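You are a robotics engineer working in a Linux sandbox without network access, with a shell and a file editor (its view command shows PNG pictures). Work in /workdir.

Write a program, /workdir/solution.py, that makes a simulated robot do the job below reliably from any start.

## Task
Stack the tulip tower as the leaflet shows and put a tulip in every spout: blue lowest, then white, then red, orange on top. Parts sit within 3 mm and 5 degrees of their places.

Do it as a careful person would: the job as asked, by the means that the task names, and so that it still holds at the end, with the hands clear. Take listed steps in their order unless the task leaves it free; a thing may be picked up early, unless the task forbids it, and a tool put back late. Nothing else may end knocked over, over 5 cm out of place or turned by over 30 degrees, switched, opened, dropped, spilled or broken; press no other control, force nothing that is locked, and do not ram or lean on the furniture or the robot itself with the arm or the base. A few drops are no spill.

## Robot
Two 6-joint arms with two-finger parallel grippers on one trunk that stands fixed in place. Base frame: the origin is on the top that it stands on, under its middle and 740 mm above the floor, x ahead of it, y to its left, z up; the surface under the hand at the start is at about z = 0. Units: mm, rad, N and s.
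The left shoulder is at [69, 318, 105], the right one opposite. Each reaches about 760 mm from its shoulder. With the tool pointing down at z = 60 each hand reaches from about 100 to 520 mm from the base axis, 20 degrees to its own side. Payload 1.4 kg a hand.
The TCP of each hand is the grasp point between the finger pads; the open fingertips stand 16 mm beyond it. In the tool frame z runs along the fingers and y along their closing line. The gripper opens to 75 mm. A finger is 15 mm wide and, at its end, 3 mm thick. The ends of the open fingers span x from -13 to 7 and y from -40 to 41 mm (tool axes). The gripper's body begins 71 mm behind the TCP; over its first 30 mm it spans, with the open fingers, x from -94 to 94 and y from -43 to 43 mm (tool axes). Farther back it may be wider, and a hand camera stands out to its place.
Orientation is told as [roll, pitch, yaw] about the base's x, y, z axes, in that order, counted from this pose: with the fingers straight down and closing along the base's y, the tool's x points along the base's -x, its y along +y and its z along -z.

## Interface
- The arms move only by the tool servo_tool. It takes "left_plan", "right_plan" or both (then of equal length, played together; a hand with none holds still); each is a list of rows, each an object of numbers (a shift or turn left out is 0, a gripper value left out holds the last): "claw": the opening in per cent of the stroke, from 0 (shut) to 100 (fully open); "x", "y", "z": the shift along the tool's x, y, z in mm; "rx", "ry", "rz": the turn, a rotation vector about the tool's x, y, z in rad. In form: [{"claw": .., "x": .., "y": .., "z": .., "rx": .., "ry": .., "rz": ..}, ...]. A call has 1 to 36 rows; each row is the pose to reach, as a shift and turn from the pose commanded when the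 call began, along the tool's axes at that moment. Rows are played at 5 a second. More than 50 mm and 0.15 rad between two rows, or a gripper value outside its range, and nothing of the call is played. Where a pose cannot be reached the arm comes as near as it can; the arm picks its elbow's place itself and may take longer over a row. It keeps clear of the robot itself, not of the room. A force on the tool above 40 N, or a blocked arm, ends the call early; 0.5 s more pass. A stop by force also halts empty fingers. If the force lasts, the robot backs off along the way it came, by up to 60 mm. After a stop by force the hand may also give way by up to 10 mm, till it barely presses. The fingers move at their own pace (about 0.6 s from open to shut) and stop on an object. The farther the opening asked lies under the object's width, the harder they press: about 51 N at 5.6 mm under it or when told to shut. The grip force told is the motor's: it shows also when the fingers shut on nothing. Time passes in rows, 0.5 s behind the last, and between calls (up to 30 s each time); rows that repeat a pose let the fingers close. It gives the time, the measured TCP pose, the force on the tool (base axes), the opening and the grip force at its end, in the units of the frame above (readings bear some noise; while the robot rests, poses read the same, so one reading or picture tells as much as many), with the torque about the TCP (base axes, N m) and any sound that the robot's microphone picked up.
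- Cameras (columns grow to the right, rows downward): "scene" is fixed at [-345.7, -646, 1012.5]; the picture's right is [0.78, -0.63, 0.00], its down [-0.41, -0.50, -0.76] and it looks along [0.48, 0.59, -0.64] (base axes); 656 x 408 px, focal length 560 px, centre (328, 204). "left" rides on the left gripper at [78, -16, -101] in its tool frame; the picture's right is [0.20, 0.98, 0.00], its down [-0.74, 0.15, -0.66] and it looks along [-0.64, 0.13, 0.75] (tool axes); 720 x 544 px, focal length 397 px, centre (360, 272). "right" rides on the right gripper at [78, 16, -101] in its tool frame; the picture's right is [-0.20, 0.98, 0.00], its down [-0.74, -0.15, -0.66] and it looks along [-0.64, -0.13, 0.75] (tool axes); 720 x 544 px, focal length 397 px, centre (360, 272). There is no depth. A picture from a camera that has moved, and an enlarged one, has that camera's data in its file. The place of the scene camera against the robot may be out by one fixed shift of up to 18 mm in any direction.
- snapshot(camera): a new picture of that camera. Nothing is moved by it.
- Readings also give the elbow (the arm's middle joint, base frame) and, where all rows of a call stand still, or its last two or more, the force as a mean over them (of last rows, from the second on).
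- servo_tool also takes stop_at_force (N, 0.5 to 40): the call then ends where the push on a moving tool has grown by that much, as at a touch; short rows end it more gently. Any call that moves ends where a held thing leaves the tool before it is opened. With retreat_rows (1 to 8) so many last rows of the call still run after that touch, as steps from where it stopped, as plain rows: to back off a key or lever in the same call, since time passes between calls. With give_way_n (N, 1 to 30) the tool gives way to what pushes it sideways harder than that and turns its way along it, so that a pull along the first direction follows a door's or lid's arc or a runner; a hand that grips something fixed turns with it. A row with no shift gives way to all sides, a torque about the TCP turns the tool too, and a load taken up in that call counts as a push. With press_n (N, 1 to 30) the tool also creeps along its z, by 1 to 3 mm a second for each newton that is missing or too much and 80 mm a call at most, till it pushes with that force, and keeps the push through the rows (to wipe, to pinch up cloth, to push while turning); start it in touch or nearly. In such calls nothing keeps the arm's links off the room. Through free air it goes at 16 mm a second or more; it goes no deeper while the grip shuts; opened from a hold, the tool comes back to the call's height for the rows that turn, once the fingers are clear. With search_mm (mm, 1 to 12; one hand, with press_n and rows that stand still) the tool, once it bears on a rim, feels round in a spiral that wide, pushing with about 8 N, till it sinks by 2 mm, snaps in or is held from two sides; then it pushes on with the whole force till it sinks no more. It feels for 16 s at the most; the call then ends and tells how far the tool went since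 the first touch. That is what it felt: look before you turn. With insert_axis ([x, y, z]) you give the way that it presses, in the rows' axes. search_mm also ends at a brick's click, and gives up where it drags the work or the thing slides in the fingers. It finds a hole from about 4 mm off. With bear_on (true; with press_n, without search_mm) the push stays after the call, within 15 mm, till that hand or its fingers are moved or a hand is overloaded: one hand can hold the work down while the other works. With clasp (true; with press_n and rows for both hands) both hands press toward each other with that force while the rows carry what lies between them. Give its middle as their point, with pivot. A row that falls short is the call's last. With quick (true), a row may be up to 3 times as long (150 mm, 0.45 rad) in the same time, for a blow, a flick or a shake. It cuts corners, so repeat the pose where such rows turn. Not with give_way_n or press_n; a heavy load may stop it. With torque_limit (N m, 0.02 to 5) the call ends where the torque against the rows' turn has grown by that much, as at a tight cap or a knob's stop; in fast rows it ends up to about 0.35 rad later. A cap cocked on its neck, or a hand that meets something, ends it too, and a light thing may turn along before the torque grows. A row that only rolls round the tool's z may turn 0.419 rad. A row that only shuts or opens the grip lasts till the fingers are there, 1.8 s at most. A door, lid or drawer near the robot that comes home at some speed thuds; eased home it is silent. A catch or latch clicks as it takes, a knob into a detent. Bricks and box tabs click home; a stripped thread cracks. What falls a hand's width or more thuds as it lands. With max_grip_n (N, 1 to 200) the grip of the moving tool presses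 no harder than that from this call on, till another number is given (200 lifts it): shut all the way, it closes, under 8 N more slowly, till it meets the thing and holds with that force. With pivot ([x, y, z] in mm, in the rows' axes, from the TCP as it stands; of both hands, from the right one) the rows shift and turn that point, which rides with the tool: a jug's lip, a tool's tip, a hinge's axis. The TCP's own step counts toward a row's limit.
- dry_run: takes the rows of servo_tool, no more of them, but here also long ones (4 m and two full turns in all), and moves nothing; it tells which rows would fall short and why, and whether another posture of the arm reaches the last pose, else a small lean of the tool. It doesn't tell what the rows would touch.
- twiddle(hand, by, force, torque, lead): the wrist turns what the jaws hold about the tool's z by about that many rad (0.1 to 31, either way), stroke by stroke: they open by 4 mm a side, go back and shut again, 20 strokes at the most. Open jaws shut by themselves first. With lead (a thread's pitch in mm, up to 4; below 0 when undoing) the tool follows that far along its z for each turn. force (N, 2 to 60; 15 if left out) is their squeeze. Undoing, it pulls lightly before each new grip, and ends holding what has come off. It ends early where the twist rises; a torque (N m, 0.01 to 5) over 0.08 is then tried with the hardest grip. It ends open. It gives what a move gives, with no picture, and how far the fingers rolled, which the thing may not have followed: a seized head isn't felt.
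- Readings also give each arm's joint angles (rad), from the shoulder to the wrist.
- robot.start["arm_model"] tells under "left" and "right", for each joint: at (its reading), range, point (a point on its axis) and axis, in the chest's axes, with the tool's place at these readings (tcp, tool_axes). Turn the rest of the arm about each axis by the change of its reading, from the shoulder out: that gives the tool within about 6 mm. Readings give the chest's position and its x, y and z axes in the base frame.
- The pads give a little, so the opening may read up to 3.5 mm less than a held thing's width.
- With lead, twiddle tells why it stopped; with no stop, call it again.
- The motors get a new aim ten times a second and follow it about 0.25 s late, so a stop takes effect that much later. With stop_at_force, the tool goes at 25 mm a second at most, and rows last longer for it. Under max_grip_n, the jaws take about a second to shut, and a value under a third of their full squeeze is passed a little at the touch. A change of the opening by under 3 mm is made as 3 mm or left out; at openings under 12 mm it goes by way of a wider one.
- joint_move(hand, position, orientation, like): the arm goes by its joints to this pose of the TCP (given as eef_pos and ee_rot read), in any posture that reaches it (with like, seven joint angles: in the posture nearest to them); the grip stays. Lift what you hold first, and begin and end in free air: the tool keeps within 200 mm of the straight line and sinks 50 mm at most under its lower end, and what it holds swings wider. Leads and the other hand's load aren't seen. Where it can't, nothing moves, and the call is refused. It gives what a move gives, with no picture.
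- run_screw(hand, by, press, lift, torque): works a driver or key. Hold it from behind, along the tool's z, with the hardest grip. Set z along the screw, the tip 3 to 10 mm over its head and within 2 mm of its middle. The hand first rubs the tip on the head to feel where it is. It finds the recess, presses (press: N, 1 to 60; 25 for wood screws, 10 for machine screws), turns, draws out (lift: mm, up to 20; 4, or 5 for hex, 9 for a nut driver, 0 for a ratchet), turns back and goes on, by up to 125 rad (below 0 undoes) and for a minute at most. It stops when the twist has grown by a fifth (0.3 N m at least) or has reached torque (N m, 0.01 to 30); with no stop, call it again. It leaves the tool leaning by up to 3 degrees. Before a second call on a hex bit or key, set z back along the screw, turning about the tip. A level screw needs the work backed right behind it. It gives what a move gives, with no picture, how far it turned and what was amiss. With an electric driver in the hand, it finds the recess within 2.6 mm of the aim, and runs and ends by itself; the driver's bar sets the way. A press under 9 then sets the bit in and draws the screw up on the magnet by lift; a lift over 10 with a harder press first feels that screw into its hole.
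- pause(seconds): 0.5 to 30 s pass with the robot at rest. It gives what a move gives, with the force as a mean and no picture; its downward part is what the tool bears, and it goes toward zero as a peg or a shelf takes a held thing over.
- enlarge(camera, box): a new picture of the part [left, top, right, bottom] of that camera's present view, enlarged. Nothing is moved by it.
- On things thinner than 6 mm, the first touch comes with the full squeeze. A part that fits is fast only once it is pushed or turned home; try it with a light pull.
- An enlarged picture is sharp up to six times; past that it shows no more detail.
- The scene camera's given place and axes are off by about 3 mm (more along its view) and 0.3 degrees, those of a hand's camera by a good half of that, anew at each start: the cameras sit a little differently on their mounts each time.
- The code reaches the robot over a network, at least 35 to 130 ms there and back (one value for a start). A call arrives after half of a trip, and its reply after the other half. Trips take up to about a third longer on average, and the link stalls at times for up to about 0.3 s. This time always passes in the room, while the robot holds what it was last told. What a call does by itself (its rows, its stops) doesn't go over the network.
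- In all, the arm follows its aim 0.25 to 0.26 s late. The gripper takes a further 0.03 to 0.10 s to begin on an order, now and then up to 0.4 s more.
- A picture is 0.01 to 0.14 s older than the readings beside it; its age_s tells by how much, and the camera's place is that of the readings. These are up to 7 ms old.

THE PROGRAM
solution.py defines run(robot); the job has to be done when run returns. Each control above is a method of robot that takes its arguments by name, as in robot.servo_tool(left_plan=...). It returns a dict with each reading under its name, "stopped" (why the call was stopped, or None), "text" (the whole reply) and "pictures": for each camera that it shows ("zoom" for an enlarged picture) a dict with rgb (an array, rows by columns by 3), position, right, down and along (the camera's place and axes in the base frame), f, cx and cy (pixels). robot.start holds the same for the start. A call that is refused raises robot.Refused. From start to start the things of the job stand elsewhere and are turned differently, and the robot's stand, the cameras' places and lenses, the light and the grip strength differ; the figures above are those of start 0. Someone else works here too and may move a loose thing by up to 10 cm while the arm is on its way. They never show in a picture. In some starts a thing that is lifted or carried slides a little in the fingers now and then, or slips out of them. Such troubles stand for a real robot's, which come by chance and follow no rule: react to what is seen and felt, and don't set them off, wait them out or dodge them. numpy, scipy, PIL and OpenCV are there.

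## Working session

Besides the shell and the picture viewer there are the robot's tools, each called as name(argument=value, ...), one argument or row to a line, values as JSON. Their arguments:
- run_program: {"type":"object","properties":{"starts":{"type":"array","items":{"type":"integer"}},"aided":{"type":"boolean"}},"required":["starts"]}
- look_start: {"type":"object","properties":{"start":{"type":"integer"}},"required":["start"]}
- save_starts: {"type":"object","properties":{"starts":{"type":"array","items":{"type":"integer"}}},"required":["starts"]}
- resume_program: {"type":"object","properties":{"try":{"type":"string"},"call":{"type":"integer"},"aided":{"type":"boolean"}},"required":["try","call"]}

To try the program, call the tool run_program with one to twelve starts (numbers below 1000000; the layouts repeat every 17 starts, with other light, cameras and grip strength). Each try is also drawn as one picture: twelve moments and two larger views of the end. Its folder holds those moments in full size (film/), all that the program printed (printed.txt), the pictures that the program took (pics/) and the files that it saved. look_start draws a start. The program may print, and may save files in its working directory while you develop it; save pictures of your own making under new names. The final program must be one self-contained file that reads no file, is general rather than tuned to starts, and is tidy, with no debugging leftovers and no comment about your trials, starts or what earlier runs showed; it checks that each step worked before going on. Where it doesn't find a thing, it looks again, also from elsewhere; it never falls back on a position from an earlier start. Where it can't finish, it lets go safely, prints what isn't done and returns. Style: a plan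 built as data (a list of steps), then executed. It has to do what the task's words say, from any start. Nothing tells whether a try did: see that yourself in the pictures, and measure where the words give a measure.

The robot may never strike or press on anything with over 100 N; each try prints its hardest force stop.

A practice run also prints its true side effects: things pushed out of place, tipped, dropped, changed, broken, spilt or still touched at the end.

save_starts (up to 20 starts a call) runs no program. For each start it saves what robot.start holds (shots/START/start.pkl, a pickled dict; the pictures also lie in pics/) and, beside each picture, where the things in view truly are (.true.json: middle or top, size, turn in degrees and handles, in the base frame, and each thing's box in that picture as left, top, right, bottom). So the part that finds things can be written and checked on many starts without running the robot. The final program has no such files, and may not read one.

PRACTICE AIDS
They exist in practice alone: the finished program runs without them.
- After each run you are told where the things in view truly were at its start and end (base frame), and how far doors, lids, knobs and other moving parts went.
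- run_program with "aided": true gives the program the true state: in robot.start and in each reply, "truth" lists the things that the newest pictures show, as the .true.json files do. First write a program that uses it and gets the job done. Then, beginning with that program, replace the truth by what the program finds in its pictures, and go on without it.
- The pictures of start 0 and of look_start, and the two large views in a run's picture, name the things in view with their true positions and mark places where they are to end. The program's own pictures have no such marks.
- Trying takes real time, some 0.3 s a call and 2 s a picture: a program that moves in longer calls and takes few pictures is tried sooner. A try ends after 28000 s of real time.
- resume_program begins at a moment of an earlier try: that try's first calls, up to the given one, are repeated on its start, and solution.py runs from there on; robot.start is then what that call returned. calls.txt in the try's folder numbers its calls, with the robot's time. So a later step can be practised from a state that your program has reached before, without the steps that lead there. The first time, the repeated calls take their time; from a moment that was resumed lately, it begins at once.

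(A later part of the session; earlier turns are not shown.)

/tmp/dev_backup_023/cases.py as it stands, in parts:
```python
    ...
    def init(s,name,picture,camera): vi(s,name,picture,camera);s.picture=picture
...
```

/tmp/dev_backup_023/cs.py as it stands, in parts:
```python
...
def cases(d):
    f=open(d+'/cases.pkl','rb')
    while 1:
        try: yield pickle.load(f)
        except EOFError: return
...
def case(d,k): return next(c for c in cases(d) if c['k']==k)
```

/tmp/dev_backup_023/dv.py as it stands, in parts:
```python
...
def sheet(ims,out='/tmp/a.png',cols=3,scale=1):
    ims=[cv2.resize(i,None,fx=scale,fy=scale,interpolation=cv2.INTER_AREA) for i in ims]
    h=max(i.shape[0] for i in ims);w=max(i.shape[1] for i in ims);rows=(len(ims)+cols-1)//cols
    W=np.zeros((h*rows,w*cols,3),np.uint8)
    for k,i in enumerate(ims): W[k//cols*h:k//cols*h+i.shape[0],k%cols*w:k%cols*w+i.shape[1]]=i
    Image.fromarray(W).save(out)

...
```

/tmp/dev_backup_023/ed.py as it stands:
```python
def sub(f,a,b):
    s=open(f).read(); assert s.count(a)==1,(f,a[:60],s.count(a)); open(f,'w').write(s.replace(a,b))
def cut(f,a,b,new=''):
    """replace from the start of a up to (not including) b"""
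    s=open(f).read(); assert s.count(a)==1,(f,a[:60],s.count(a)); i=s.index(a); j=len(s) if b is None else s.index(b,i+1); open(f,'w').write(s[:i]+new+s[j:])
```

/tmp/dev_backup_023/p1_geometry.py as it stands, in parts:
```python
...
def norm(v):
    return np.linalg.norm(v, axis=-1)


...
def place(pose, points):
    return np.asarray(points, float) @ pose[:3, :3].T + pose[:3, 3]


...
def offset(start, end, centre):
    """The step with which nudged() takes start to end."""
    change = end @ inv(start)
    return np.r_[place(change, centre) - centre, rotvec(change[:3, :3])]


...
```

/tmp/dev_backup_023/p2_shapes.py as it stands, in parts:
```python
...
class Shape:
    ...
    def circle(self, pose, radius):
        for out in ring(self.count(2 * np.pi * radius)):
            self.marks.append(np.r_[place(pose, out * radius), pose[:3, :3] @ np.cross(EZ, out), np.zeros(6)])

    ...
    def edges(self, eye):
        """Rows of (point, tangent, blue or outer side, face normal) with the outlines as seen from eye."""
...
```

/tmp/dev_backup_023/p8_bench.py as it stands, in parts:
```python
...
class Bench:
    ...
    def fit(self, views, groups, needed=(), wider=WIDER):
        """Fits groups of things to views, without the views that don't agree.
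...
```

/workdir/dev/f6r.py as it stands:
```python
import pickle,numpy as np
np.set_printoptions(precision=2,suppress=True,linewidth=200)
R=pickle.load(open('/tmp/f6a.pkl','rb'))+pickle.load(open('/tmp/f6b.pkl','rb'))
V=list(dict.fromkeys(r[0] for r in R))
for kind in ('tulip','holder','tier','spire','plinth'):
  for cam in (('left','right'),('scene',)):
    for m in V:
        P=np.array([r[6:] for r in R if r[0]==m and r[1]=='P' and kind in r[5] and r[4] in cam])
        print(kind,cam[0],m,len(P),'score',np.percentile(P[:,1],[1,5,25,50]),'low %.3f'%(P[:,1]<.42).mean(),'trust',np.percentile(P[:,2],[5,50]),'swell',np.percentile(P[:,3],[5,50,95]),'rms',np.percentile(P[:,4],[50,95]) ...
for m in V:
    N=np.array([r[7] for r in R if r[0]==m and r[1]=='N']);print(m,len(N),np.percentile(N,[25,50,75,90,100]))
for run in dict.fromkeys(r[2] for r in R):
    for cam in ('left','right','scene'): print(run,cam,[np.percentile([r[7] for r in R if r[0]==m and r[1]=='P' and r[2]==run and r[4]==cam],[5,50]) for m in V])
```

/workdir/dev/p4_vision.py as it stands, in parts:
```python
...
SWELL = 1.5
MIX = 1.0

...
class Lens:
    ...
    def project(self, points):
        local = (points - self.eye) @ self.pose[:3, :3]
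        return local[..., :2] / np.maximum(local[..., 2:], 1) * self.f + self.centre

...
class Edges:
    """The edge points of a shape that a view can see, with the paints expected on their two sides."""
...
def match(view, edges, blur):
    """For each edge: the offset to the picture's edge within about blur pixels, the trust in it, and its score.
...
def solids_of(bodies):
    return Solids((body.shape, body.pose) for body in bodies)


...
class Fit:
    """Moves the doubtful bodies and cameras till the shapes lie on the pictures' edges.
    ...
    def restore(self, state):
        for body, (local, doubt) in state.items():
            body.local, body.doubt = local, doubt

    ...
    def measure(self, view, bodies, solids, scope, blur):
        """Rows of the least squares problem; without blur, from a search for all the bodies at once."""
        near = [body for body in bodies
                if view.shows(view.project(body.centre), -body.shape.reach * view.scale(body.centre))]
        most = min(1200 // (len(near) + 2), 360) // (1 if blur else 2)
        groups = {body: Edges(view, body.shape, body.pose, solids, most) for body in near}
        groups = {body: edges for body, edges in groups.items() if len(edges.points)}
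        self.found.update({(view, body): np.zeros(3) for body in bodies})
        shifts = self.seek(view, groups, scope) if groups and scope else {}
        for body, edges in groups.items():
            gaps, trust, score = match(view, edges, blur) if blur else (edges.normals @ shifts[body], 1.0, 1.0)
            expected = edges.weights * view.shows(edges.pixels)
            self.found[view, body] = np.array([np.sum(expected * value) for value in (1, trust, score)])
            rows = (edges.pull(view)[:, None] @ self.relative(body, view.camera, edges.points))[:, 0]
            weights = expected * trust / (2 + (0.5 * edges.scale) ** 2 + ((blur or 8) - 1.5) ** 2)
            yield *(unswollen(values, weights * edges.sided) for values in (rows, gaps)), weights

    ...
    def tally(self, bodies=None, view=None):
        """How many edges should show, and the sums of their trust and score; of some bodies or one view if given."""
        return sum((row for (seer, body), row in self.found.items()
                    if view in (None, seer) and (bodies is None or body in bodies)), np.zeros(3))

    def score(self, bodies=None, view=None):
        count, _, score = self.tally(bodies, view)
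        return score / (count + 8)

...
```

```bash
cd /workdir/dev; while pgrep -f f6.py >/dev/null; do sleep 5; done; cat /tmp/f6a.log; python f6r.py
```

```text
tulip left 0 1052 score [0.45 0.56 0.68 0.75] low 0.009 trust [0.47 0.73] swell [-0.84 -0.29  0.48] rms [0.57 1.07]
tulip left 0.6 1052 score [0.45 0.59 0.72 0.78] low 0.007 trust [0.49 0.76] swell [-0.39  0.07  0.66] rms [0.41 0.9 ]
tulip left 1 1056 score [0.44 0.57 0.7  0.76] low 0.008 trust [0.48 0.75] swell [-0.18  0.25  0.79] rms [0.46 0.97]
tulip scene 0 378 score [0.53 0.63 0.71 0.77] low 0.005 trust [0.54 0.77] swell [-0.54 -0.01  0.6 ] rms [0.5  0.86]
tulip scene 0.6 380 score [0.48 0.64 0.73 0.77] low 0.005 trust [0.53 0.78] swell [-0.16  0.21  0.63] rms [0.45 0.82]
tulip scene 1 381 score [0.46 0.63 0.73 0.77] low 0.005 trust [0.5  0.78] swell [-0.01  0.34  0.67] rms [0.51 0.85]
holder left 0 98 score [0.39 0.46 0.56 0.61] low 0.020 trust [0.23 0.4 ] swell [0. 0. 0.] rms [0.53 1.  ]
holder left 0.6 97 score [0.44 0.49 0.55 0.61] low 0.010 trust [0.23 0.39] swell [0. 0. 0.] rms [0.49 0.78]
holder left 1 97 score [0.43 0.48 0.54 0.61] low 0.010 trust [0.22 0.37] swell [0. 0. 0.] rms [0.48 0.85]
holder scene 0 20 score [0.47 0.48 0.61 0.65] low 0.000 trust [0.24 0.5 ] swell [0. 0. 0.] rms [0.47 1.28]
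holder scene 0.6 21 score [0.45 0.48 0.62 0.63] low 0.000 trust [0.25 0.48] swell [0. 0. 0.] rms [0.48 1.26]
holder scene 1 21 score [0.43 0.47 0.6  0.61] low 0.000 trust [0.24 0.47] swell [0. 0. 0.] rms [0.51 1.28]
tier left 0 386 score [0.46 0.53 0.59 0.64] low 0.000 trust [0.39 0.55] swell [-0.15  0.23  0.52] rms [0.72 0.89]
tier left 0.6 384 score [0.48 0.53 0.6  0.64] low 0.000 trust [0.38 0.55] swell [-0.34 -0.02  0.24] rms [0.67 0.94]
tier left 1 385 score [0.46 0.51 0.58 0.62] low 0.000 trust [0.37 0.53] swell [-0.5  -0.17  0.08] rms [0.71 1.02]
tier scene 0 247 score [0.59 0.62 0.68 0.71] low 0.000 trust [0.43 0.65] swell [0.05 0.18 0.45] rms [0.54 0.66]
tier scene 0.6 247 score [0.59 0.64 0.7  0.73] low 0.000 trust [0.43 0.67] swell [-0.14 -0.04  0.17] rms [0.46 0.57]
tier scene 1 247 score [0.58 0.63 0.69 0.72] low 0.000 trust [0.43 0.66] swell [-0.26 -0.15  0.01] rms [0.48 0.61]
spire left 0 134 score [0.29 0.4  0.48 0.51] low 0.082 trust [0.23 0.39] swell [-0.12  0.3   0.61] rms [0.98 1.29]
spire left 0.6 134 score [0.3  0.42 0.49 0.52] low 0.067 trust [0.23 0.41] swell [-0.19  0.09  0.33] rms [0.89 1.17]
spire left 1 133 score [0.3  0.42 0.49 0.52] low 0.053 trust [0.22 0.41] swell [-0.29 -0.02  0.18] rms [0.88 1.14]
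spire scene 0 87 score [0.54 0.59 0.63 0.66] low 0.000 trust [0.39 0.55] swell [0.07 0.22 0.48] rms [0.61 0.75]
spire scene 0.6 87 score [0.54 0.6  0.63 0.66] low 0.000 trust [0.4  0.56] swell [-0.08  0.04  0.29] rms [0.6  0.74]
spire scene 1 87 score [0.53 0.59 0.63 0.65] low 0.000 trust [0.39 0.55] swell [-0.16 -0.06  0.17] rms [0.64 0.77]
plinth left 0 15 score [0.5  0.5  0.54 0.58] low 0.000 trust [0.4  0.53] swell [0.   0.2  0.57] rms [0.86 1.  ]
plinth left 0.6 15 score [0.49 0.5  0.56 0.6 ] low 0.000 trust [0.41 0.53] swell [-0.2  -0.02  0.29] rms [0.66 0.87]
plinth left 1 15 score [0.48 0.48 0.54 0.59] low 0.000 trust [0.4  0.51] swell [-0.43 -0.18  0.1 ] rms [0.64 0.91]
plinth scene 0 28 score [0.53 0.58 0.61 0.63] low 0.000 trust [0.33 0.53] swell [0.01 0.19 0.46] rms [0.56 0.69]
plinth scene 0.6 28 score [0.53 0.58 0.6  0.62] low 0.000 trust [0.35 0.54] swell [-0.21 -0.03  0.2 ] rms [0.63 0.7 ]
plinth scene 1 28 score [0.52 0.56 0.59 0.6 ] low 0.000 trust [0.34 0.52] swell [-0.33 -0.15  0.04] rms [0.73 0.8 ]
0 55 [0.11 0.14 0.21 0.29 0.5 ]
0.6 56 [0.1  0.14 0.19 0.31 0.53]
1 55 [0.1  0.14 0.2  0.31 0.52]
023_start14 left [array([0.49, 0.63]), array([0.49, 0.68]), array([0.49, 0.7 ])]
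023_start14 right [array([0.4 , 0.56]), array([0.41, 0.62]), array([0.42, 0.63])]
023_start14 scene [array([0.49, 0.61]), array([0.49, 0.64]), array([0.48, 0.63])]
023_start15 left [array([0.56, 0.75]), array([0.57, 0.74]), array([0.57, 0.72])]
023_start15 right [array([0.49, 0.68]), array([0.5 , 0.68]), array([0.5 , 0.66])]
023_start15 scene [array([0.62, 0.72]), array([0.62, 0.73]), array([0.61, 0.72])]
023_start18 left [array([0.52, 0.69]), array([0.52, 0.73]), array([0.51, 0.73])]
023_start18 right [array([0.53, 0.7 ]), array([0.56, 0.73]), array([0.55, 0.71])]
023_start18 scene [array([0.62, 0.7 ]), array([0.63, 0.72]), array([0.62, 0.71])]
023_start24 left [array([0.54, 0.67]), array([0.54, 0.72]), array([0.53, 0.72])]
023_start24 right [array([0.48, 0.68]), array([0.49, 0.71]), array([0.48, 0.69])]
023_start24 scene [array([0.59, 0.71]), array([0.61, 0.74]), array([0.59, 0.73])]
023_start39 left [array([0.49, 0.7 ]), array([0.51, 0.72]), array([0.52, 0.7 ])]
023_start39 right [array([0.47, 0.68]), array([0.49, 0.73]), array([0.49, 0.72])]
023_start39 scene [array([0.61, 0.75]), array([0.56, 0.76]), array([0.55, 0.75])]
023_start12 left [array([0.51, 0.69]), array([0.54, 0.71]), array([0.53, 0.7 ])]
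023_start12 right [array([0.45, 0.63]), array([0.45, 0.68]), array([0.46, 0.68])]
023_start12 scene [array([0.6, 0.7]), array([0.59, 0.69]), array([0.57, 0.68])]
/022_start0 left [array([0.55, 0.68]), array([0.56, 0.73]), array([0.55, 0.73])]
/022_start0 right [array([0.45, 0.69]), array([0.47, 0.69]), array([0.45, 0.68])]
/022_start0 scene [array([0.66, 0.74]), array([0.68, 0.75]), array([0.67, 0.75])]
022_start27 left [array([0.48, 0.67]), array([0.49, 0.7 ]), array([0.49, 0.69])]
022_start27 right [array([0.53, 0.72]), array([0.52, 0.75]), array([0.51, 0.73])]
022_start27 scene [array([0.6 , 0.69]), array([0.61, 0.7 ]), array([0.6 , 0.69])]
022_start28 left [array([0.55, 0.71]), array([0.56, 0.75]), array([0.55, 0.75])]
022_start28 right [array([0.51, 0.77]), array([0.53, 0.76]), array([0.52, 0.74])]
022_start28 scene [array([0.61, 0.71]), array([0.63, 0.72]), array([0.63, 0.71])]
022_start38 left [array([0.56, 0.72]), array([0.56, 0.73]), array([0.55, 0.72])]
022_start38 right [array([0.45, 0.66]), array([0.47, 0.69]), array([0.47, 0.69])]
022_start38 scene [array([0.63, 0.72]), array([0.64, 0.75]), array([0.61, 0.75])]
022_start47 left [array([0.56, 0.76]), array([0.59, 0.77]), array([0.6 , 0.75])]
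022_start47 right [array([0.51, 0.73]), array([0.51, 0.73]), array([0.5 , 0.69])]
022_start47 scene [array([0.65, 0.74]), array([0.65, 0.75]), array([0.64, 0.75])]
/021_start2 left [array([0.5, 0.7]), array([0.52, 0.73]), array([0.52, 0.72])]
/021_start2 right [array([0.48, 0.69]), array([0.5 , 0.68]), array([0.5 , 0.68])]
/021_start2 scene [array([0.61, 0.7 ]), array([0.61, 0.72]), array([0.6 , 0.71])]
```

```bash
cd /workdir/dev; export OMP_NUM_THREADS=1 OPENBLAS_NUM_THREADS=1; cat > e1.py <<'E'
from ed import *
f='p4_vision.py'
sub(f,'match(view, edges, blur) if blur','match(view, edges, max(blur, TOL * edges.scale)) if blur')
sub(f,'MIX = 1.0','MIX = 0.65\nTOL = 0.0')
E
PYTHONPATH=. python e1.py
cat > f7.py <<'E'
from cs import *
import dv,sys
made=[];init=Fit.__init__
def spy(f,*a): init(f,*a);made.append(f)
Fit.__init__=spy
for d,ks in (('023_start14',(19,43,84,92,95,96,97,100,103,106,109,112,115)),('023_start18',range(60,80))):
    d='../runs/'+d
    for c in cases(d):
        if c['k'] not in ks or c['stack'][1] not in ('sight','inspect'): continue
        views=None;txt=''
        for mix,tol in ((0,0),(.65,0),(.65,.6),(.65,.8)):
            dv.MIX,dv.TOL=mix,tol
            b,views,groups,needed=restore(d,c,views);b.surveyed=True;made.clear()
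            r=b.fit(views,groups,needed);f=made[0]
            low=sorted((f.score([t]),t.kind.name[:3],f.tally([t])[0]) for t in b.things if f.tally([t])[0]>45)[:2]
            txt+=' | %d %.2f '%(r is not None,f.score())+' '.join('%s %.2f'%(n,s) for s,n,_ in low)
        print(d[-2:],c['k'],txt,flush=True)
E
python f7.py
```

```text
14 19  | 0 0.41 lar 0.13 red 0.26 | 0 0.44 lar 0.13 red 0.27 | 0 0.44 lar 0.15 red 0.27 | 0 0.44 lar 0.16 red 0.27
14 43  | 0 0.47 spi 0.41 | 1 0.49 spi 0.43 | 1 0.51 spi 0.45 | 1 0.54 spi 0.49
14 84  | 0 0.47 hol 0.30 yel 0.34 | 1 0.60 hol 0.30 yel 0.46 | 1 0.60 hol 0.30 yel 0.46 | 1 0.61 hol 0.30 yel 0.46
14 92  | 1 0.48 hol 0.32 whi 0.36 | 1 0.54 whi 0.19 hol 0.27 | 1 0.54 whi 0.19 hol 0.27 | 1 0.54 hol 0.23 whi 0.28
14 95  | 0 0.48 hol 0.32 whi 0.34 | 1 0.61 hol 0.36 yel 0.45 | 1 0.61 hol 0.36 yel 0.45 | 1 0.61 hol 0.36 yel 0.45
14 96  | 1 0.47 whi 0.20 hol 0.31 | 1 0.59 hol 0.26 whi 0.46 | 1 0.59 hol 0.26 whi 0.46 | 1 0.60 hol 0.26 whi 0.50
14 97  | 0 0.51 hol 0.29 whi 0.33 | 1 0.64 hol 0.31 whi 0.44 | 1 0.64 hol 0.31 whi 0.44 | 1 0.64 hol 0.31 whi 0.44
14 100  | 0 0.47 hol 0.30 whi 0.33 | 1 0.58 hol 0.32 whi 0.34 | 1 0.58 hol 0.32 whi 0.34 | 1 0.59 hol 0.32 whi 0.40
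14 103  | 1 0.51 whi 0.31 hol 0.38 | 1 0.61 whi 0.20 hol 0.39 | 1 0.61 whi 0.20 hol 0.39 | 1 0.63 whi 0.26 hol 0.39
14 106  | 1 0.47 whi 0.32 hol 0.33 | 1 0.60 hol 0.36 yel 0.44 | 1 0.60 hol 0.36 yel 0.44 | 1 0.61 hol 0.36 yel 0.44
14 109  | 0 0.47 hol 0.32 yel 0.33 | 1 0.60 hol 0.35 yel 0.43 | 1 0.60 hol 0.35 yel 0.43 | 1 0.60 hol 0.35 yel 0.43
14 112  | 1 0.44 hol 0.29 red 0.40 | 1 0.59 hol 0.28 whi 0.43 | 1 0.59 hol 0.28 whi 0.43 | 1 0.60 hol 0.27 whi 0.48
14 115  | 1 0.51 whi 0.27 hol 0.39 | 1 0.62 whi 0.23 hol 0.40 | 1 0.62 whi 0.23 hol 0.40 | 1 0.64 whi 0.29 hol 0.40
18 60  | 1 0.83 hol 0.74 blu 0.74 | 1 0.83 hol 0.73 yel 0.75 | 1 0.83 hol 0.73 yel 0.75 | 1 0.84 hol 0.73 yel 0.77
18 61  | 1 0.82 blu 0.66 hol 0.72 | 1 0.80 blu 0.64 hol 0.70 | 1 0.81 blu 0.64 hol 0.70 | 1 0.84 blu 0.68 hol 0.70
18 67  | 1 0.82 red 0.81 | 1 0.82 red 0.80 | 1 0.82 red 0.80 | 1 0.84 red 0.81
18 68  | 1 0.83 red 0.84 | 1 0.77 red 0.80 | 1 0.79 red 0.82 | 1 0.81 red 0.83
18 75  | 1 0.70 whi 0.36 hol 0.52 | 1 0.75 whi 0.42 hol 0.54 | 1 0.75 whi 0.42 hol 0.54 | 1 0.76 whi 0.46 hol 0.54
18 76  | 1 0.72 whi 0.58 hol 0.60 | 1 0.79 hol 0.58 whi 0.68 | 1 0.79 hol 0.58 whi 0.68 | 1 0.79 hol 0.58 whi 0.68
18 78  | 1 0.68 whi 0.37 hol 0.62 | 1 0.74 whi 0.41 hol 0.62 | 1 0.74 whi 0.41 hol 0.62 | 1 0.74 whi 0.43 hol 0.62
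18 79  | 1 0.72 whi 0.59 hol 0.61 | 1 0.79 hol 0.61 whi 0.67 | 1 0.79 hol 0.61 whi 0.67 | 1 0.79 hol 0.61 whi 0.67
```

```bash
cd /workdir/dev; export OMP_NUM_THREADS=1 OPENBLAS_NUM_THREADS=1; cat > f8.py <<'E'
from cs import *
import dv,sys
made=[];init=Fit.__init__
def spy(f,*a): init(f,*a);made.append(f)
Fit.__init__=spy
out=[]
for a in sys.argv[1:]:
    d,k,name=a.split(':');d='../runs/'+d;c=case(d,int(k))
    b,views,groups,needed=restore(d,c);b.surveyed=True;made.clear()
    r=b.fit(views,groups,needed);f=made[0];v=views[0]
    t=min((t for t in b.things if name in t.kind.name and f.tally([t])[0]>30),key=lambda t:norm(t.centre-v.eye))
    if t.rest is not None: print(offset(t.rest,t.local,t.anchor)*(1,1,1,57,57,57))
    solids=solids_of(f.bodies);e=Edges(v,t.shape,t.pose,solids,300);g,tr,sc=match(v,e,1.5)
    p=v.project(place(t.pose,t.shape.vertices));m=np.clip((p.min(0)+p.max(0))/2,110,v.size-110).astype(int);S=3
    im=cv2.resize(v.rgb.astype(np.uint8)[m[1]-110:m[1]+110,m[0]-110:m[0]+110],None,fx=S,fy=S,interpolation=cv2.INTER_CUBIC)
    for q,s in zip(e.pixels,sc): cv2.circle(im,tuple(np.rint(((q-m+110+.5)*S-.5)*16).astype(int)),20,(0,255,0) if s>.42 else (255,0,255),-1,cv2.LINE_AA,4)
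    out.append(im);print(a,f.score([t]),e.scale)
sheet(out,'/tmp/m.png',2)
E
python f8.py 023_start14:103:white 023_start14:115:white 023_start18:75:white 023_start14:43:spire
```

```text
[ 0.09 -0.02 -0.05  0.36  1.76  0.  ]
023_start14:103:white 0.20305367092558635 2.392951529645071
[ 0.06  0.02 -0.09 -0.01  2.08  0.  ]
023_start14:115:white 0.23459840936014603 2.388931613862273
[-0.1   0.04  0.13  1.09  1.45  0.  ]
023_start18:75:white 0.41757421144758056 2.7029708794278346
023_start14:43:spire 0.43154357369449625 2.9772077887022435
```

View /tmp/m.png

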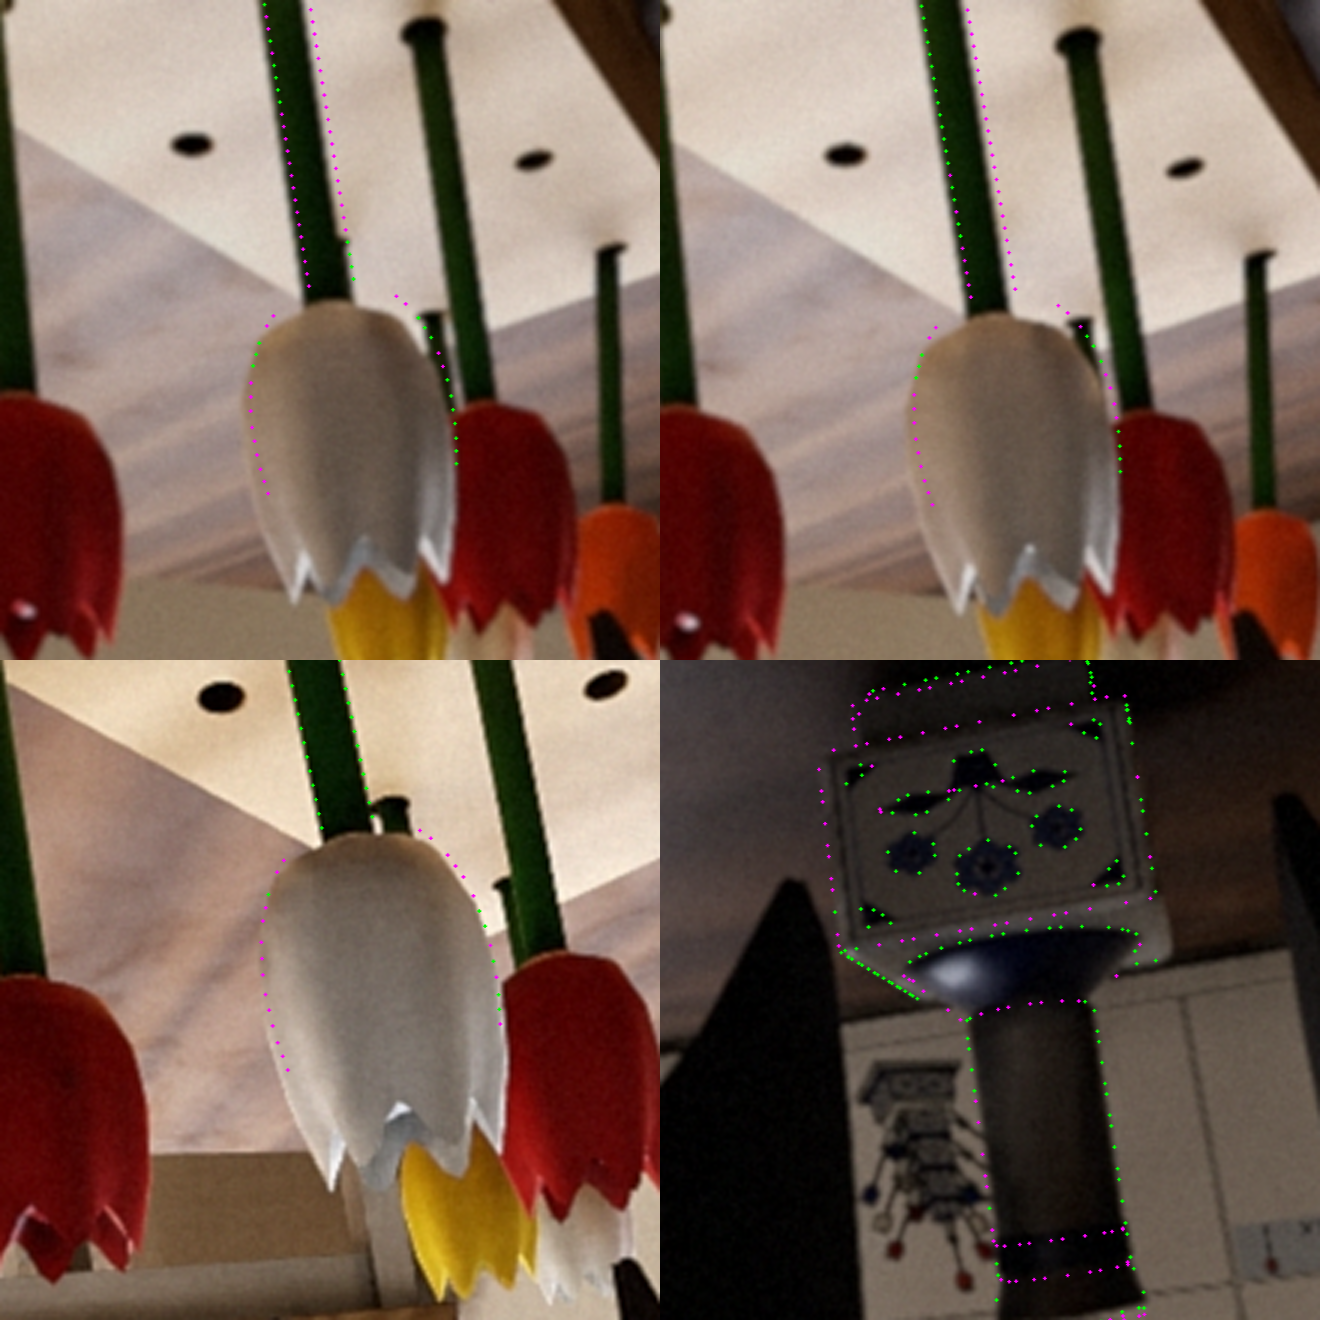

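```bash
cd /workdir/dev; cat p9_grasps.py; cat p3_parts.py | sed -n 55,159p
```

```text
# ---------------------------------------------------------------- choosing arms, grips and places

CLEAR, DETOUR = 20.0, 200.0


@dataclass
class Access:
    """How a hand takes a thing or leaves it: the thing's turn about its axis, the grip, and the way back (tool axes).

    Its postures are those at the thing, with the thing lifted clear, and with the empty hand drawn back.
    """
    arm: Arm
    cost: float
    turn: np.ndarray = None
    grip: np.ndarray = None
    back: np.ndarray = None
    postures: np.ndarray = None


@dataclass
class Place:
    """A seat on a parent, or a pose on the table."""
    parent: Thing
    seat: np.ndarray

    @property
    def pose(self):
        return self.parent.pose @ self.seat if self.parent else self.seat

    @property
    def up(self):
        """The way out of it."""
        return self.pose[:3, 2] if self.parent else EZ

    def entry(self, kind):
        """How deep a kind goes into it."""
        if not self.parent:
            return 0.0
        return HOLE_DEPTH if self.parent.kind is HOLDER else kind.entry

    def mouth(self, kind):
        """The point to watch while a thing goes in."""
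        return self.pose[:3, 3] + self.up * (self.entry(kind) + 25)

    @property
    def hover(self):
        """How far the empty hand stands back from it."""
        return 45.0 if self.parent else 80.0


def strain(space, tools, reserve):
    """The postures for tool poses, and how awkward they are; the reserve (0 to 1) is kept from stops and obstacles."""
    arm = space.arm
    angles = arm.solve(tools, 0.04 * reserve)
    costs, able = np.full(len(angles), np.inf), ~np.isnan(angles[:, 0])
    if able.any():
        rows = angles[able]
        gaps = space.clearance(rows, 16)
        sore = 8 * sum(np.exp(-(travel(rows, posture) / 100) ** 2) for posture in arm.sore) ** 3
        costs[able] = (np.where(gaps > 3 * reserve, ((16 - gaps) / 4.5) ** 2, np.inf) + (rows[:, 4] / 0.9) ** 2
                       + (rows[:, 5] / 1.3) ** 2 + (np.maximum(0.22 - arm.leeway(rows), 0) / 0.055) ** 2 + sore)
    return angles, costs


def accesses(space, kind, where, grips, reserve):
    """For each grip, the best access to a thing at a place."""
    turns = spin(EZ * np.arange(kind.turns)[:, None] * 2 * np.pi / kind.turns)
    tools = where.pose @ turns @ np.array([grip for grip, _ in grips])[:, None]
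    tried = ~np.isnan(space.arm.solve(tools, 0.04 * reserve)[:, 0]).reshape(len(grips), -1)
    tried &= np.cumsum(tried, 1) % (tried.sum(1, keepdims=True) // 25 + 1) == 0
    first, found = np.full(tried.shape, np.inf), [Access(space.arm, np.inf)] * len(grips)
    if tried.any():
        first[tried] = strain(space, tools[tried], reserve)[1]
    g, t = np.nonzero(np.isfinite(first) & (first <= np.sort(first)[:, :7].max(1, keepdims=True)))
    if len(g):
        tools = tools[g, t]
        fingers = tools[:, :3, 2]
        up = np.broadcast_to(where.up, fingers.shape)
        rise, backs = up * (where.entry(kind) + CLEAR), [unit(up - fingers), -fingers, up]
        shifts = [0 * rise, 0.5 * rise, rise] + [back * where.hover * share for back in backs for share in (0.35, 0.7, 1)]
        angles, costs = strain(space, frame(np.array(shifts)) @ tools, reserve)
        angles, costs = angles.reshape(len(shifts), -1, 6), costs.reshape(-1, 3, len(g)).max(1)
        for b, k in np.ndindex(len(backs), len(g)):
            grip, cost = grips[g[k]]
            cost += max(costs[0, k], costs[1 + b, k]) + 0.4 * b
            if cost < found[g[k]].cost:
                found[g[k]] = Access(space.arm, cost, turns[t[k]], grip, where.hover * backs[b][k] @ tools[k, :3, :3],
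                                     angles[[0, 2, 5 + 3 * b], k])
    return found


def cheapest(takes, gives):
    """The cost and the pair of accesses of the best move, from lists that agree in their arms and grips."""
    return min(((take.cost + give.cost, take, give) for take, give in zip(takes, gives)), key=lambda row: row[0])


class Planner:
    """Finds which arm takes which thing where, straight or by way of a place between.

    It may plan for a later time, when some things will be at foreseen poses.
    """

    def __init__(self, bench, foreseen=()):
        self.bench, self.foreseen = bench, dict(foreseen)

    def options(self, thing, where=None, holder=None):
        """The accesses to a thing at its place or another: with all arms and grips, or as an arm now holds it."""
        kind, where = thing.kind, where or Place(thing.parent, thing.local)
        obstacles = self.bench.scenery([thing, *self.foreseen]) + [(other.shape, pose) for other, pose in self.foreseen.items()]
        arms, grips = ([holder], [(inv(thing.local), 0)]) if holder else (self.bench.arms, kind.grips)
        return [access for arm in arms
                for access in accesses(Space(arm, obstacles, kind.opening), kind, where, grips, 0 if holder else 1)]

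    def free_places(self, parent, seat):
        taken = [thing.seat for thing in self.bench.things if thing.parent is parent]
        return [Place(parent, pose) for pose in parent.kind.seats[seat] if not any(pose is other for other in taken)]

    def stopovers(self, thing):
        """Sets of places where a thing can wait, the better set first: empty holes for a tulip, and the bare table."""
        bench, shape = self.bench, thing.shape
        if thing.kind.is_tulip:
            yield [hole for holder in bench.all(HOLDER) for hole in self.free_places(holder, "hole")]
        for room in (40, 15):
            spots = bench.rng.uniform((140, -450, 0), (520, 620, 0), (300, 3))
            room += shape.reach
            spots = spots[Solids(bench.scenery([thing])).distance(spots + 20 * EZ, np.full(len(spots), room)) >= room]
            yield [Place(None, frame(spot, rot(EZ * bench.rng.uniform(0, 2 * np.pi))) @ thing.kind.rests[0])
                   for spot in spots[:50]]

    def choose(self, things, places, holder=None):
        """The thing to take next, how to take and to leave it, and where. The hardest straight move comes first."""
        takes = [[Access(holder, 0)] if holder else self.options(thing) for thing in things]
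        gives = [self.options(things[0], goal, holder) for goal in places]
        costs = np.array([[min(cheapest(take, give)[0], DETOUR) for give in gives] for take in takes])
        straight = [(t, p) for t, p in zip(*linear_sum_assignment(costs)) if costs[t, p] < DETOUR]
        if not straight:
            return self.detour(things, places, self, holder)
        t, p = max(straight, key=lambda pair: cheapest(takes[pair[0]], gives[pair[1]])[2].cost)
        return things[t], *cheapest(takes[t], gives[p])[1:], places[p]

    def shelve(self, holder):
        """The same for setting down what an arm holds at any stopover."""
        for stops in self.stopovers(holder.load):
            moves = [(holder.load, Access(holder, 0), *self.options(holder.load, stop, holder), stop) for stop in stops]
            if any(move[2].cost < np.inf for move in moves):
                return min(moves, key=lambda move: move[2].cost)
        raise Trouble(f"there is no place to set down the {holder.load.kind.name}")

    def detour(self, things, places, later, holder=None):
        """The same for a move to a stopover, from which a later planner can go on to one of the places."""
        takes = [[Access(holder, 0)] if holder else self.options(thing) for thing in things]
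        onward = [later.options(things[0], goal) for goal in places]
        for stops in self.stopovers(things[0]):
            detours = [(np.inf,)]
            for stop in stops:
                there = later.options(things[0], stop)
                rest = min(cheapest(there, give)[0] for give in onward)
                if rest < np.inf:
                    there = self.options(things[0], stop, holder)
                    for thing, take in zip(things, takes):
                        cost, first, second = cheapest(take, there)
                        detours.append((cost + rest, thing, first, second, stop))
            best = min(detours, key=lambda detour: detour[0])
            if best[0] < np.inf:
                return best[1:]
        raise Trouble(f"no arm can bring the {things[0].kind.name} to its place")
HOLES = [np.array([x, y, 8.5]) for x in (-23, 23) for y in (-69, -23, 23, 69)]
HOLE_DEPTH = 23.5


def tulip_shape(paint):
    shape = Shape(1.5)
    shape.lathe(np.eye(4), [(0, 1.4, GREEN), (1.6, 2.7, GREEN), (83, 2.7, GREEN)], [(0, 1.2)])
    shape.lathe(np.eye(4), [(*row, paint) for row in TULIP_HEAD])
    shape.lathe(np.eye(4), [(107, 11, BLACK), (TULIP_TOP, 9.5, BLACK)], outlined=False)
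    shape.string(3 * EZ, 80 * EZ, 3.5, 7)
    shape.string(94 * EZ, 105 * EZ, 12)
    return shape.done()


def holder_shape():
    shape = Shape(1.5)
    shape.box((-42.4, -88.3, 0), (42.4, 88.3, 32), BEECH, bevel=0.3)
    for hole in HOLES:
        shape.circle(frame(hole + HOLE_DEPTH * EZ), 3.6)
    return shape.done()


def leaflet_shape():
    shape = Shape(8.0)
    shape.box((0, -202, 0), (1.5, 202, 305), WHITE, spin(EY * 0.52), 0)
    shape.box((2, -202, 0), (150, 202, 1.5), OTHER, bevel=None)
    return shape.done()


def resting_poses(shape, balance):
    """The poses in which a shape can lie on the table, tipped about its y; balance is the height of its weight."""
    outline = shape.vertices[:, [0, 2]]
    hull, poses = ConvexHull(outline), []
    for (x, z, depth), ends in zip(hull.equations, hull.simplices):
        first, second = (outline[ends] - (0, balance)) @ (z, -x)
        if first * second < 0 and x > -1e-6 and abs(first - second) > 15:
            turn = spin(EY * np.arctan2(x, -z))
            poses.append(shifted(turn, -place(turn, shape.middle) * (1, 1, 0) - depth * EZ))
    return sorted(poses, key=lambda pose: -pose[2, 2])


def grip_pose(tilt, x, z, short=0.0):
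    """The tool's pose in a thing's frame: leaning by tilt degrees, and stopping short of the point x, 0, z."""
    return frame((x, 0, z), rot(-tilt * DEG * EY) @ TOOL_DOWN) @ frame(-short * EZ)


@dataclass(eq=False)
class Kind:
    """What a thing looks like, how it can lie, how to take it, and the seats that it offers to others.

    Grips are pairs of a tool pose and its cost; width is what they hold; entry is how deep it goes into a seat.
    """
    name: str
    shape: Shape
    telltales: tuple
    turns: int = 4
    rests: list = field(default_factory=lambda: [np.eye(4)])
    width: float = 0.0
    grips: list = ()
    entry: float = 0.0
    seats: dict = field(default_factory=dict)
    weight: float = 0.1

    @property
    def is_tulip(self):
        return self.turns > 4

    @property
    def opening(self):
        return min(self.width + (15 if self.is_tulip else 20), OPEN_GAP)


def tier_kind(name, width, foot, hollow, weight):
    shape = tier_shape(width, foot, hollow)
    seats = {"top": [frame(50.2 * EZ)], "spout": [mouth @ frame(-SPOUT_DEPTH * EZ) for mouth in spout_frames(width)]}
    grips = [(grip_pose(*row), min(((row[0] - 25) / 22) ** 2, 9)) for row in TIER_GRIPS]
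    return Kind(name, shape, (BLUE, WHITE), 4, resting_poses(shape, 31), width, grips, 7.2, seats, weight)


def tulip_kind(name, paint):
    shape = tulip_shape(paint)
    grips = [(grip_pose(tilt, 0, TULIP_MIDDLE, short), ((tilt - 15) / 35) ** 2 + abs(short) / 7)
             for short, tilts in TULIP_GRIPS.items() for tilt in tilts]
    return Kind(name, shape, (paint, GREEN), 72, resting_poses(shape, 82)[:1], 23, grips, SPOUT_DEPTH)


TOOL_DOWN = np.diag([-1.0, 1, -1])
TIER_GRIPS = [(-50, -1, 67), (-45, -4, 66), (-38, -6, 64), (-30, -6, 61), (-20, -6, 59), (-10, -4, 56), (0, -3, 53),
              (10, -3, 50), (20, -2, 47), (30, -1, 46), (40, 0, 47), (50, 0, 50), (60, 2, 53), (70, 6, 54)]
TULIP_GRIPS = {0: range(-20, 121, 10), 9: range(40, 121, 10), -15: range(30, 81, 10), -28: range(35, 71, 5),
               -40: range(45, 71, 5)}
OPEN_GAP = 75.0
SPOUT_DEPTH = 30.0
PLINTH = Kind("plinth", plinth_shape(), (BLUE, WHITE), seats={"top": [frame(51.2 * EZ)]})
LARGE = tier_kind("large tier", 58, 44, 40.8, 1.9)
MEDIUM = tier_kind("medium tier", 50, 39.3, 33.5, 1.45)
SMALL = tier_kind("small tier", 42, 32, 27, 1.05)
SPIRE = Kind("spire", spire_shape(), (BLUE, WHITE), 4, resting_poses(spire_shape(), 24), 33.3,
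             [(grip_pose(tilt, 0, 25, 7), ((tilt - 25) / 30) ** 2) for tilt in range(0, 100, 8)], 7.2,
             {"spout": [frame((70 - SPOUT_DEPTH) * EZ)]}, 0.3)
TULIPS = {paint: tulip_kind(name + " tulip", paint) for paint, name in
          ((BLUE, "blue"), (WHITE, "white"), (RED, "red"), (ORANGE, "orange"), (YELLOW, "yellow"))}
SOME_TULIP = tulip_kind("tulip", BLOSSOM)
HOLDER = Kind("holder", holder_shape(), (RED, YELLOW, BEECH), 2, seats={"hole": [frame(hole) for hole in HOLES]})
LEAFLET = Kind("leaflet", leaflet_shape(), (WHITE, WHITE), 1)
```

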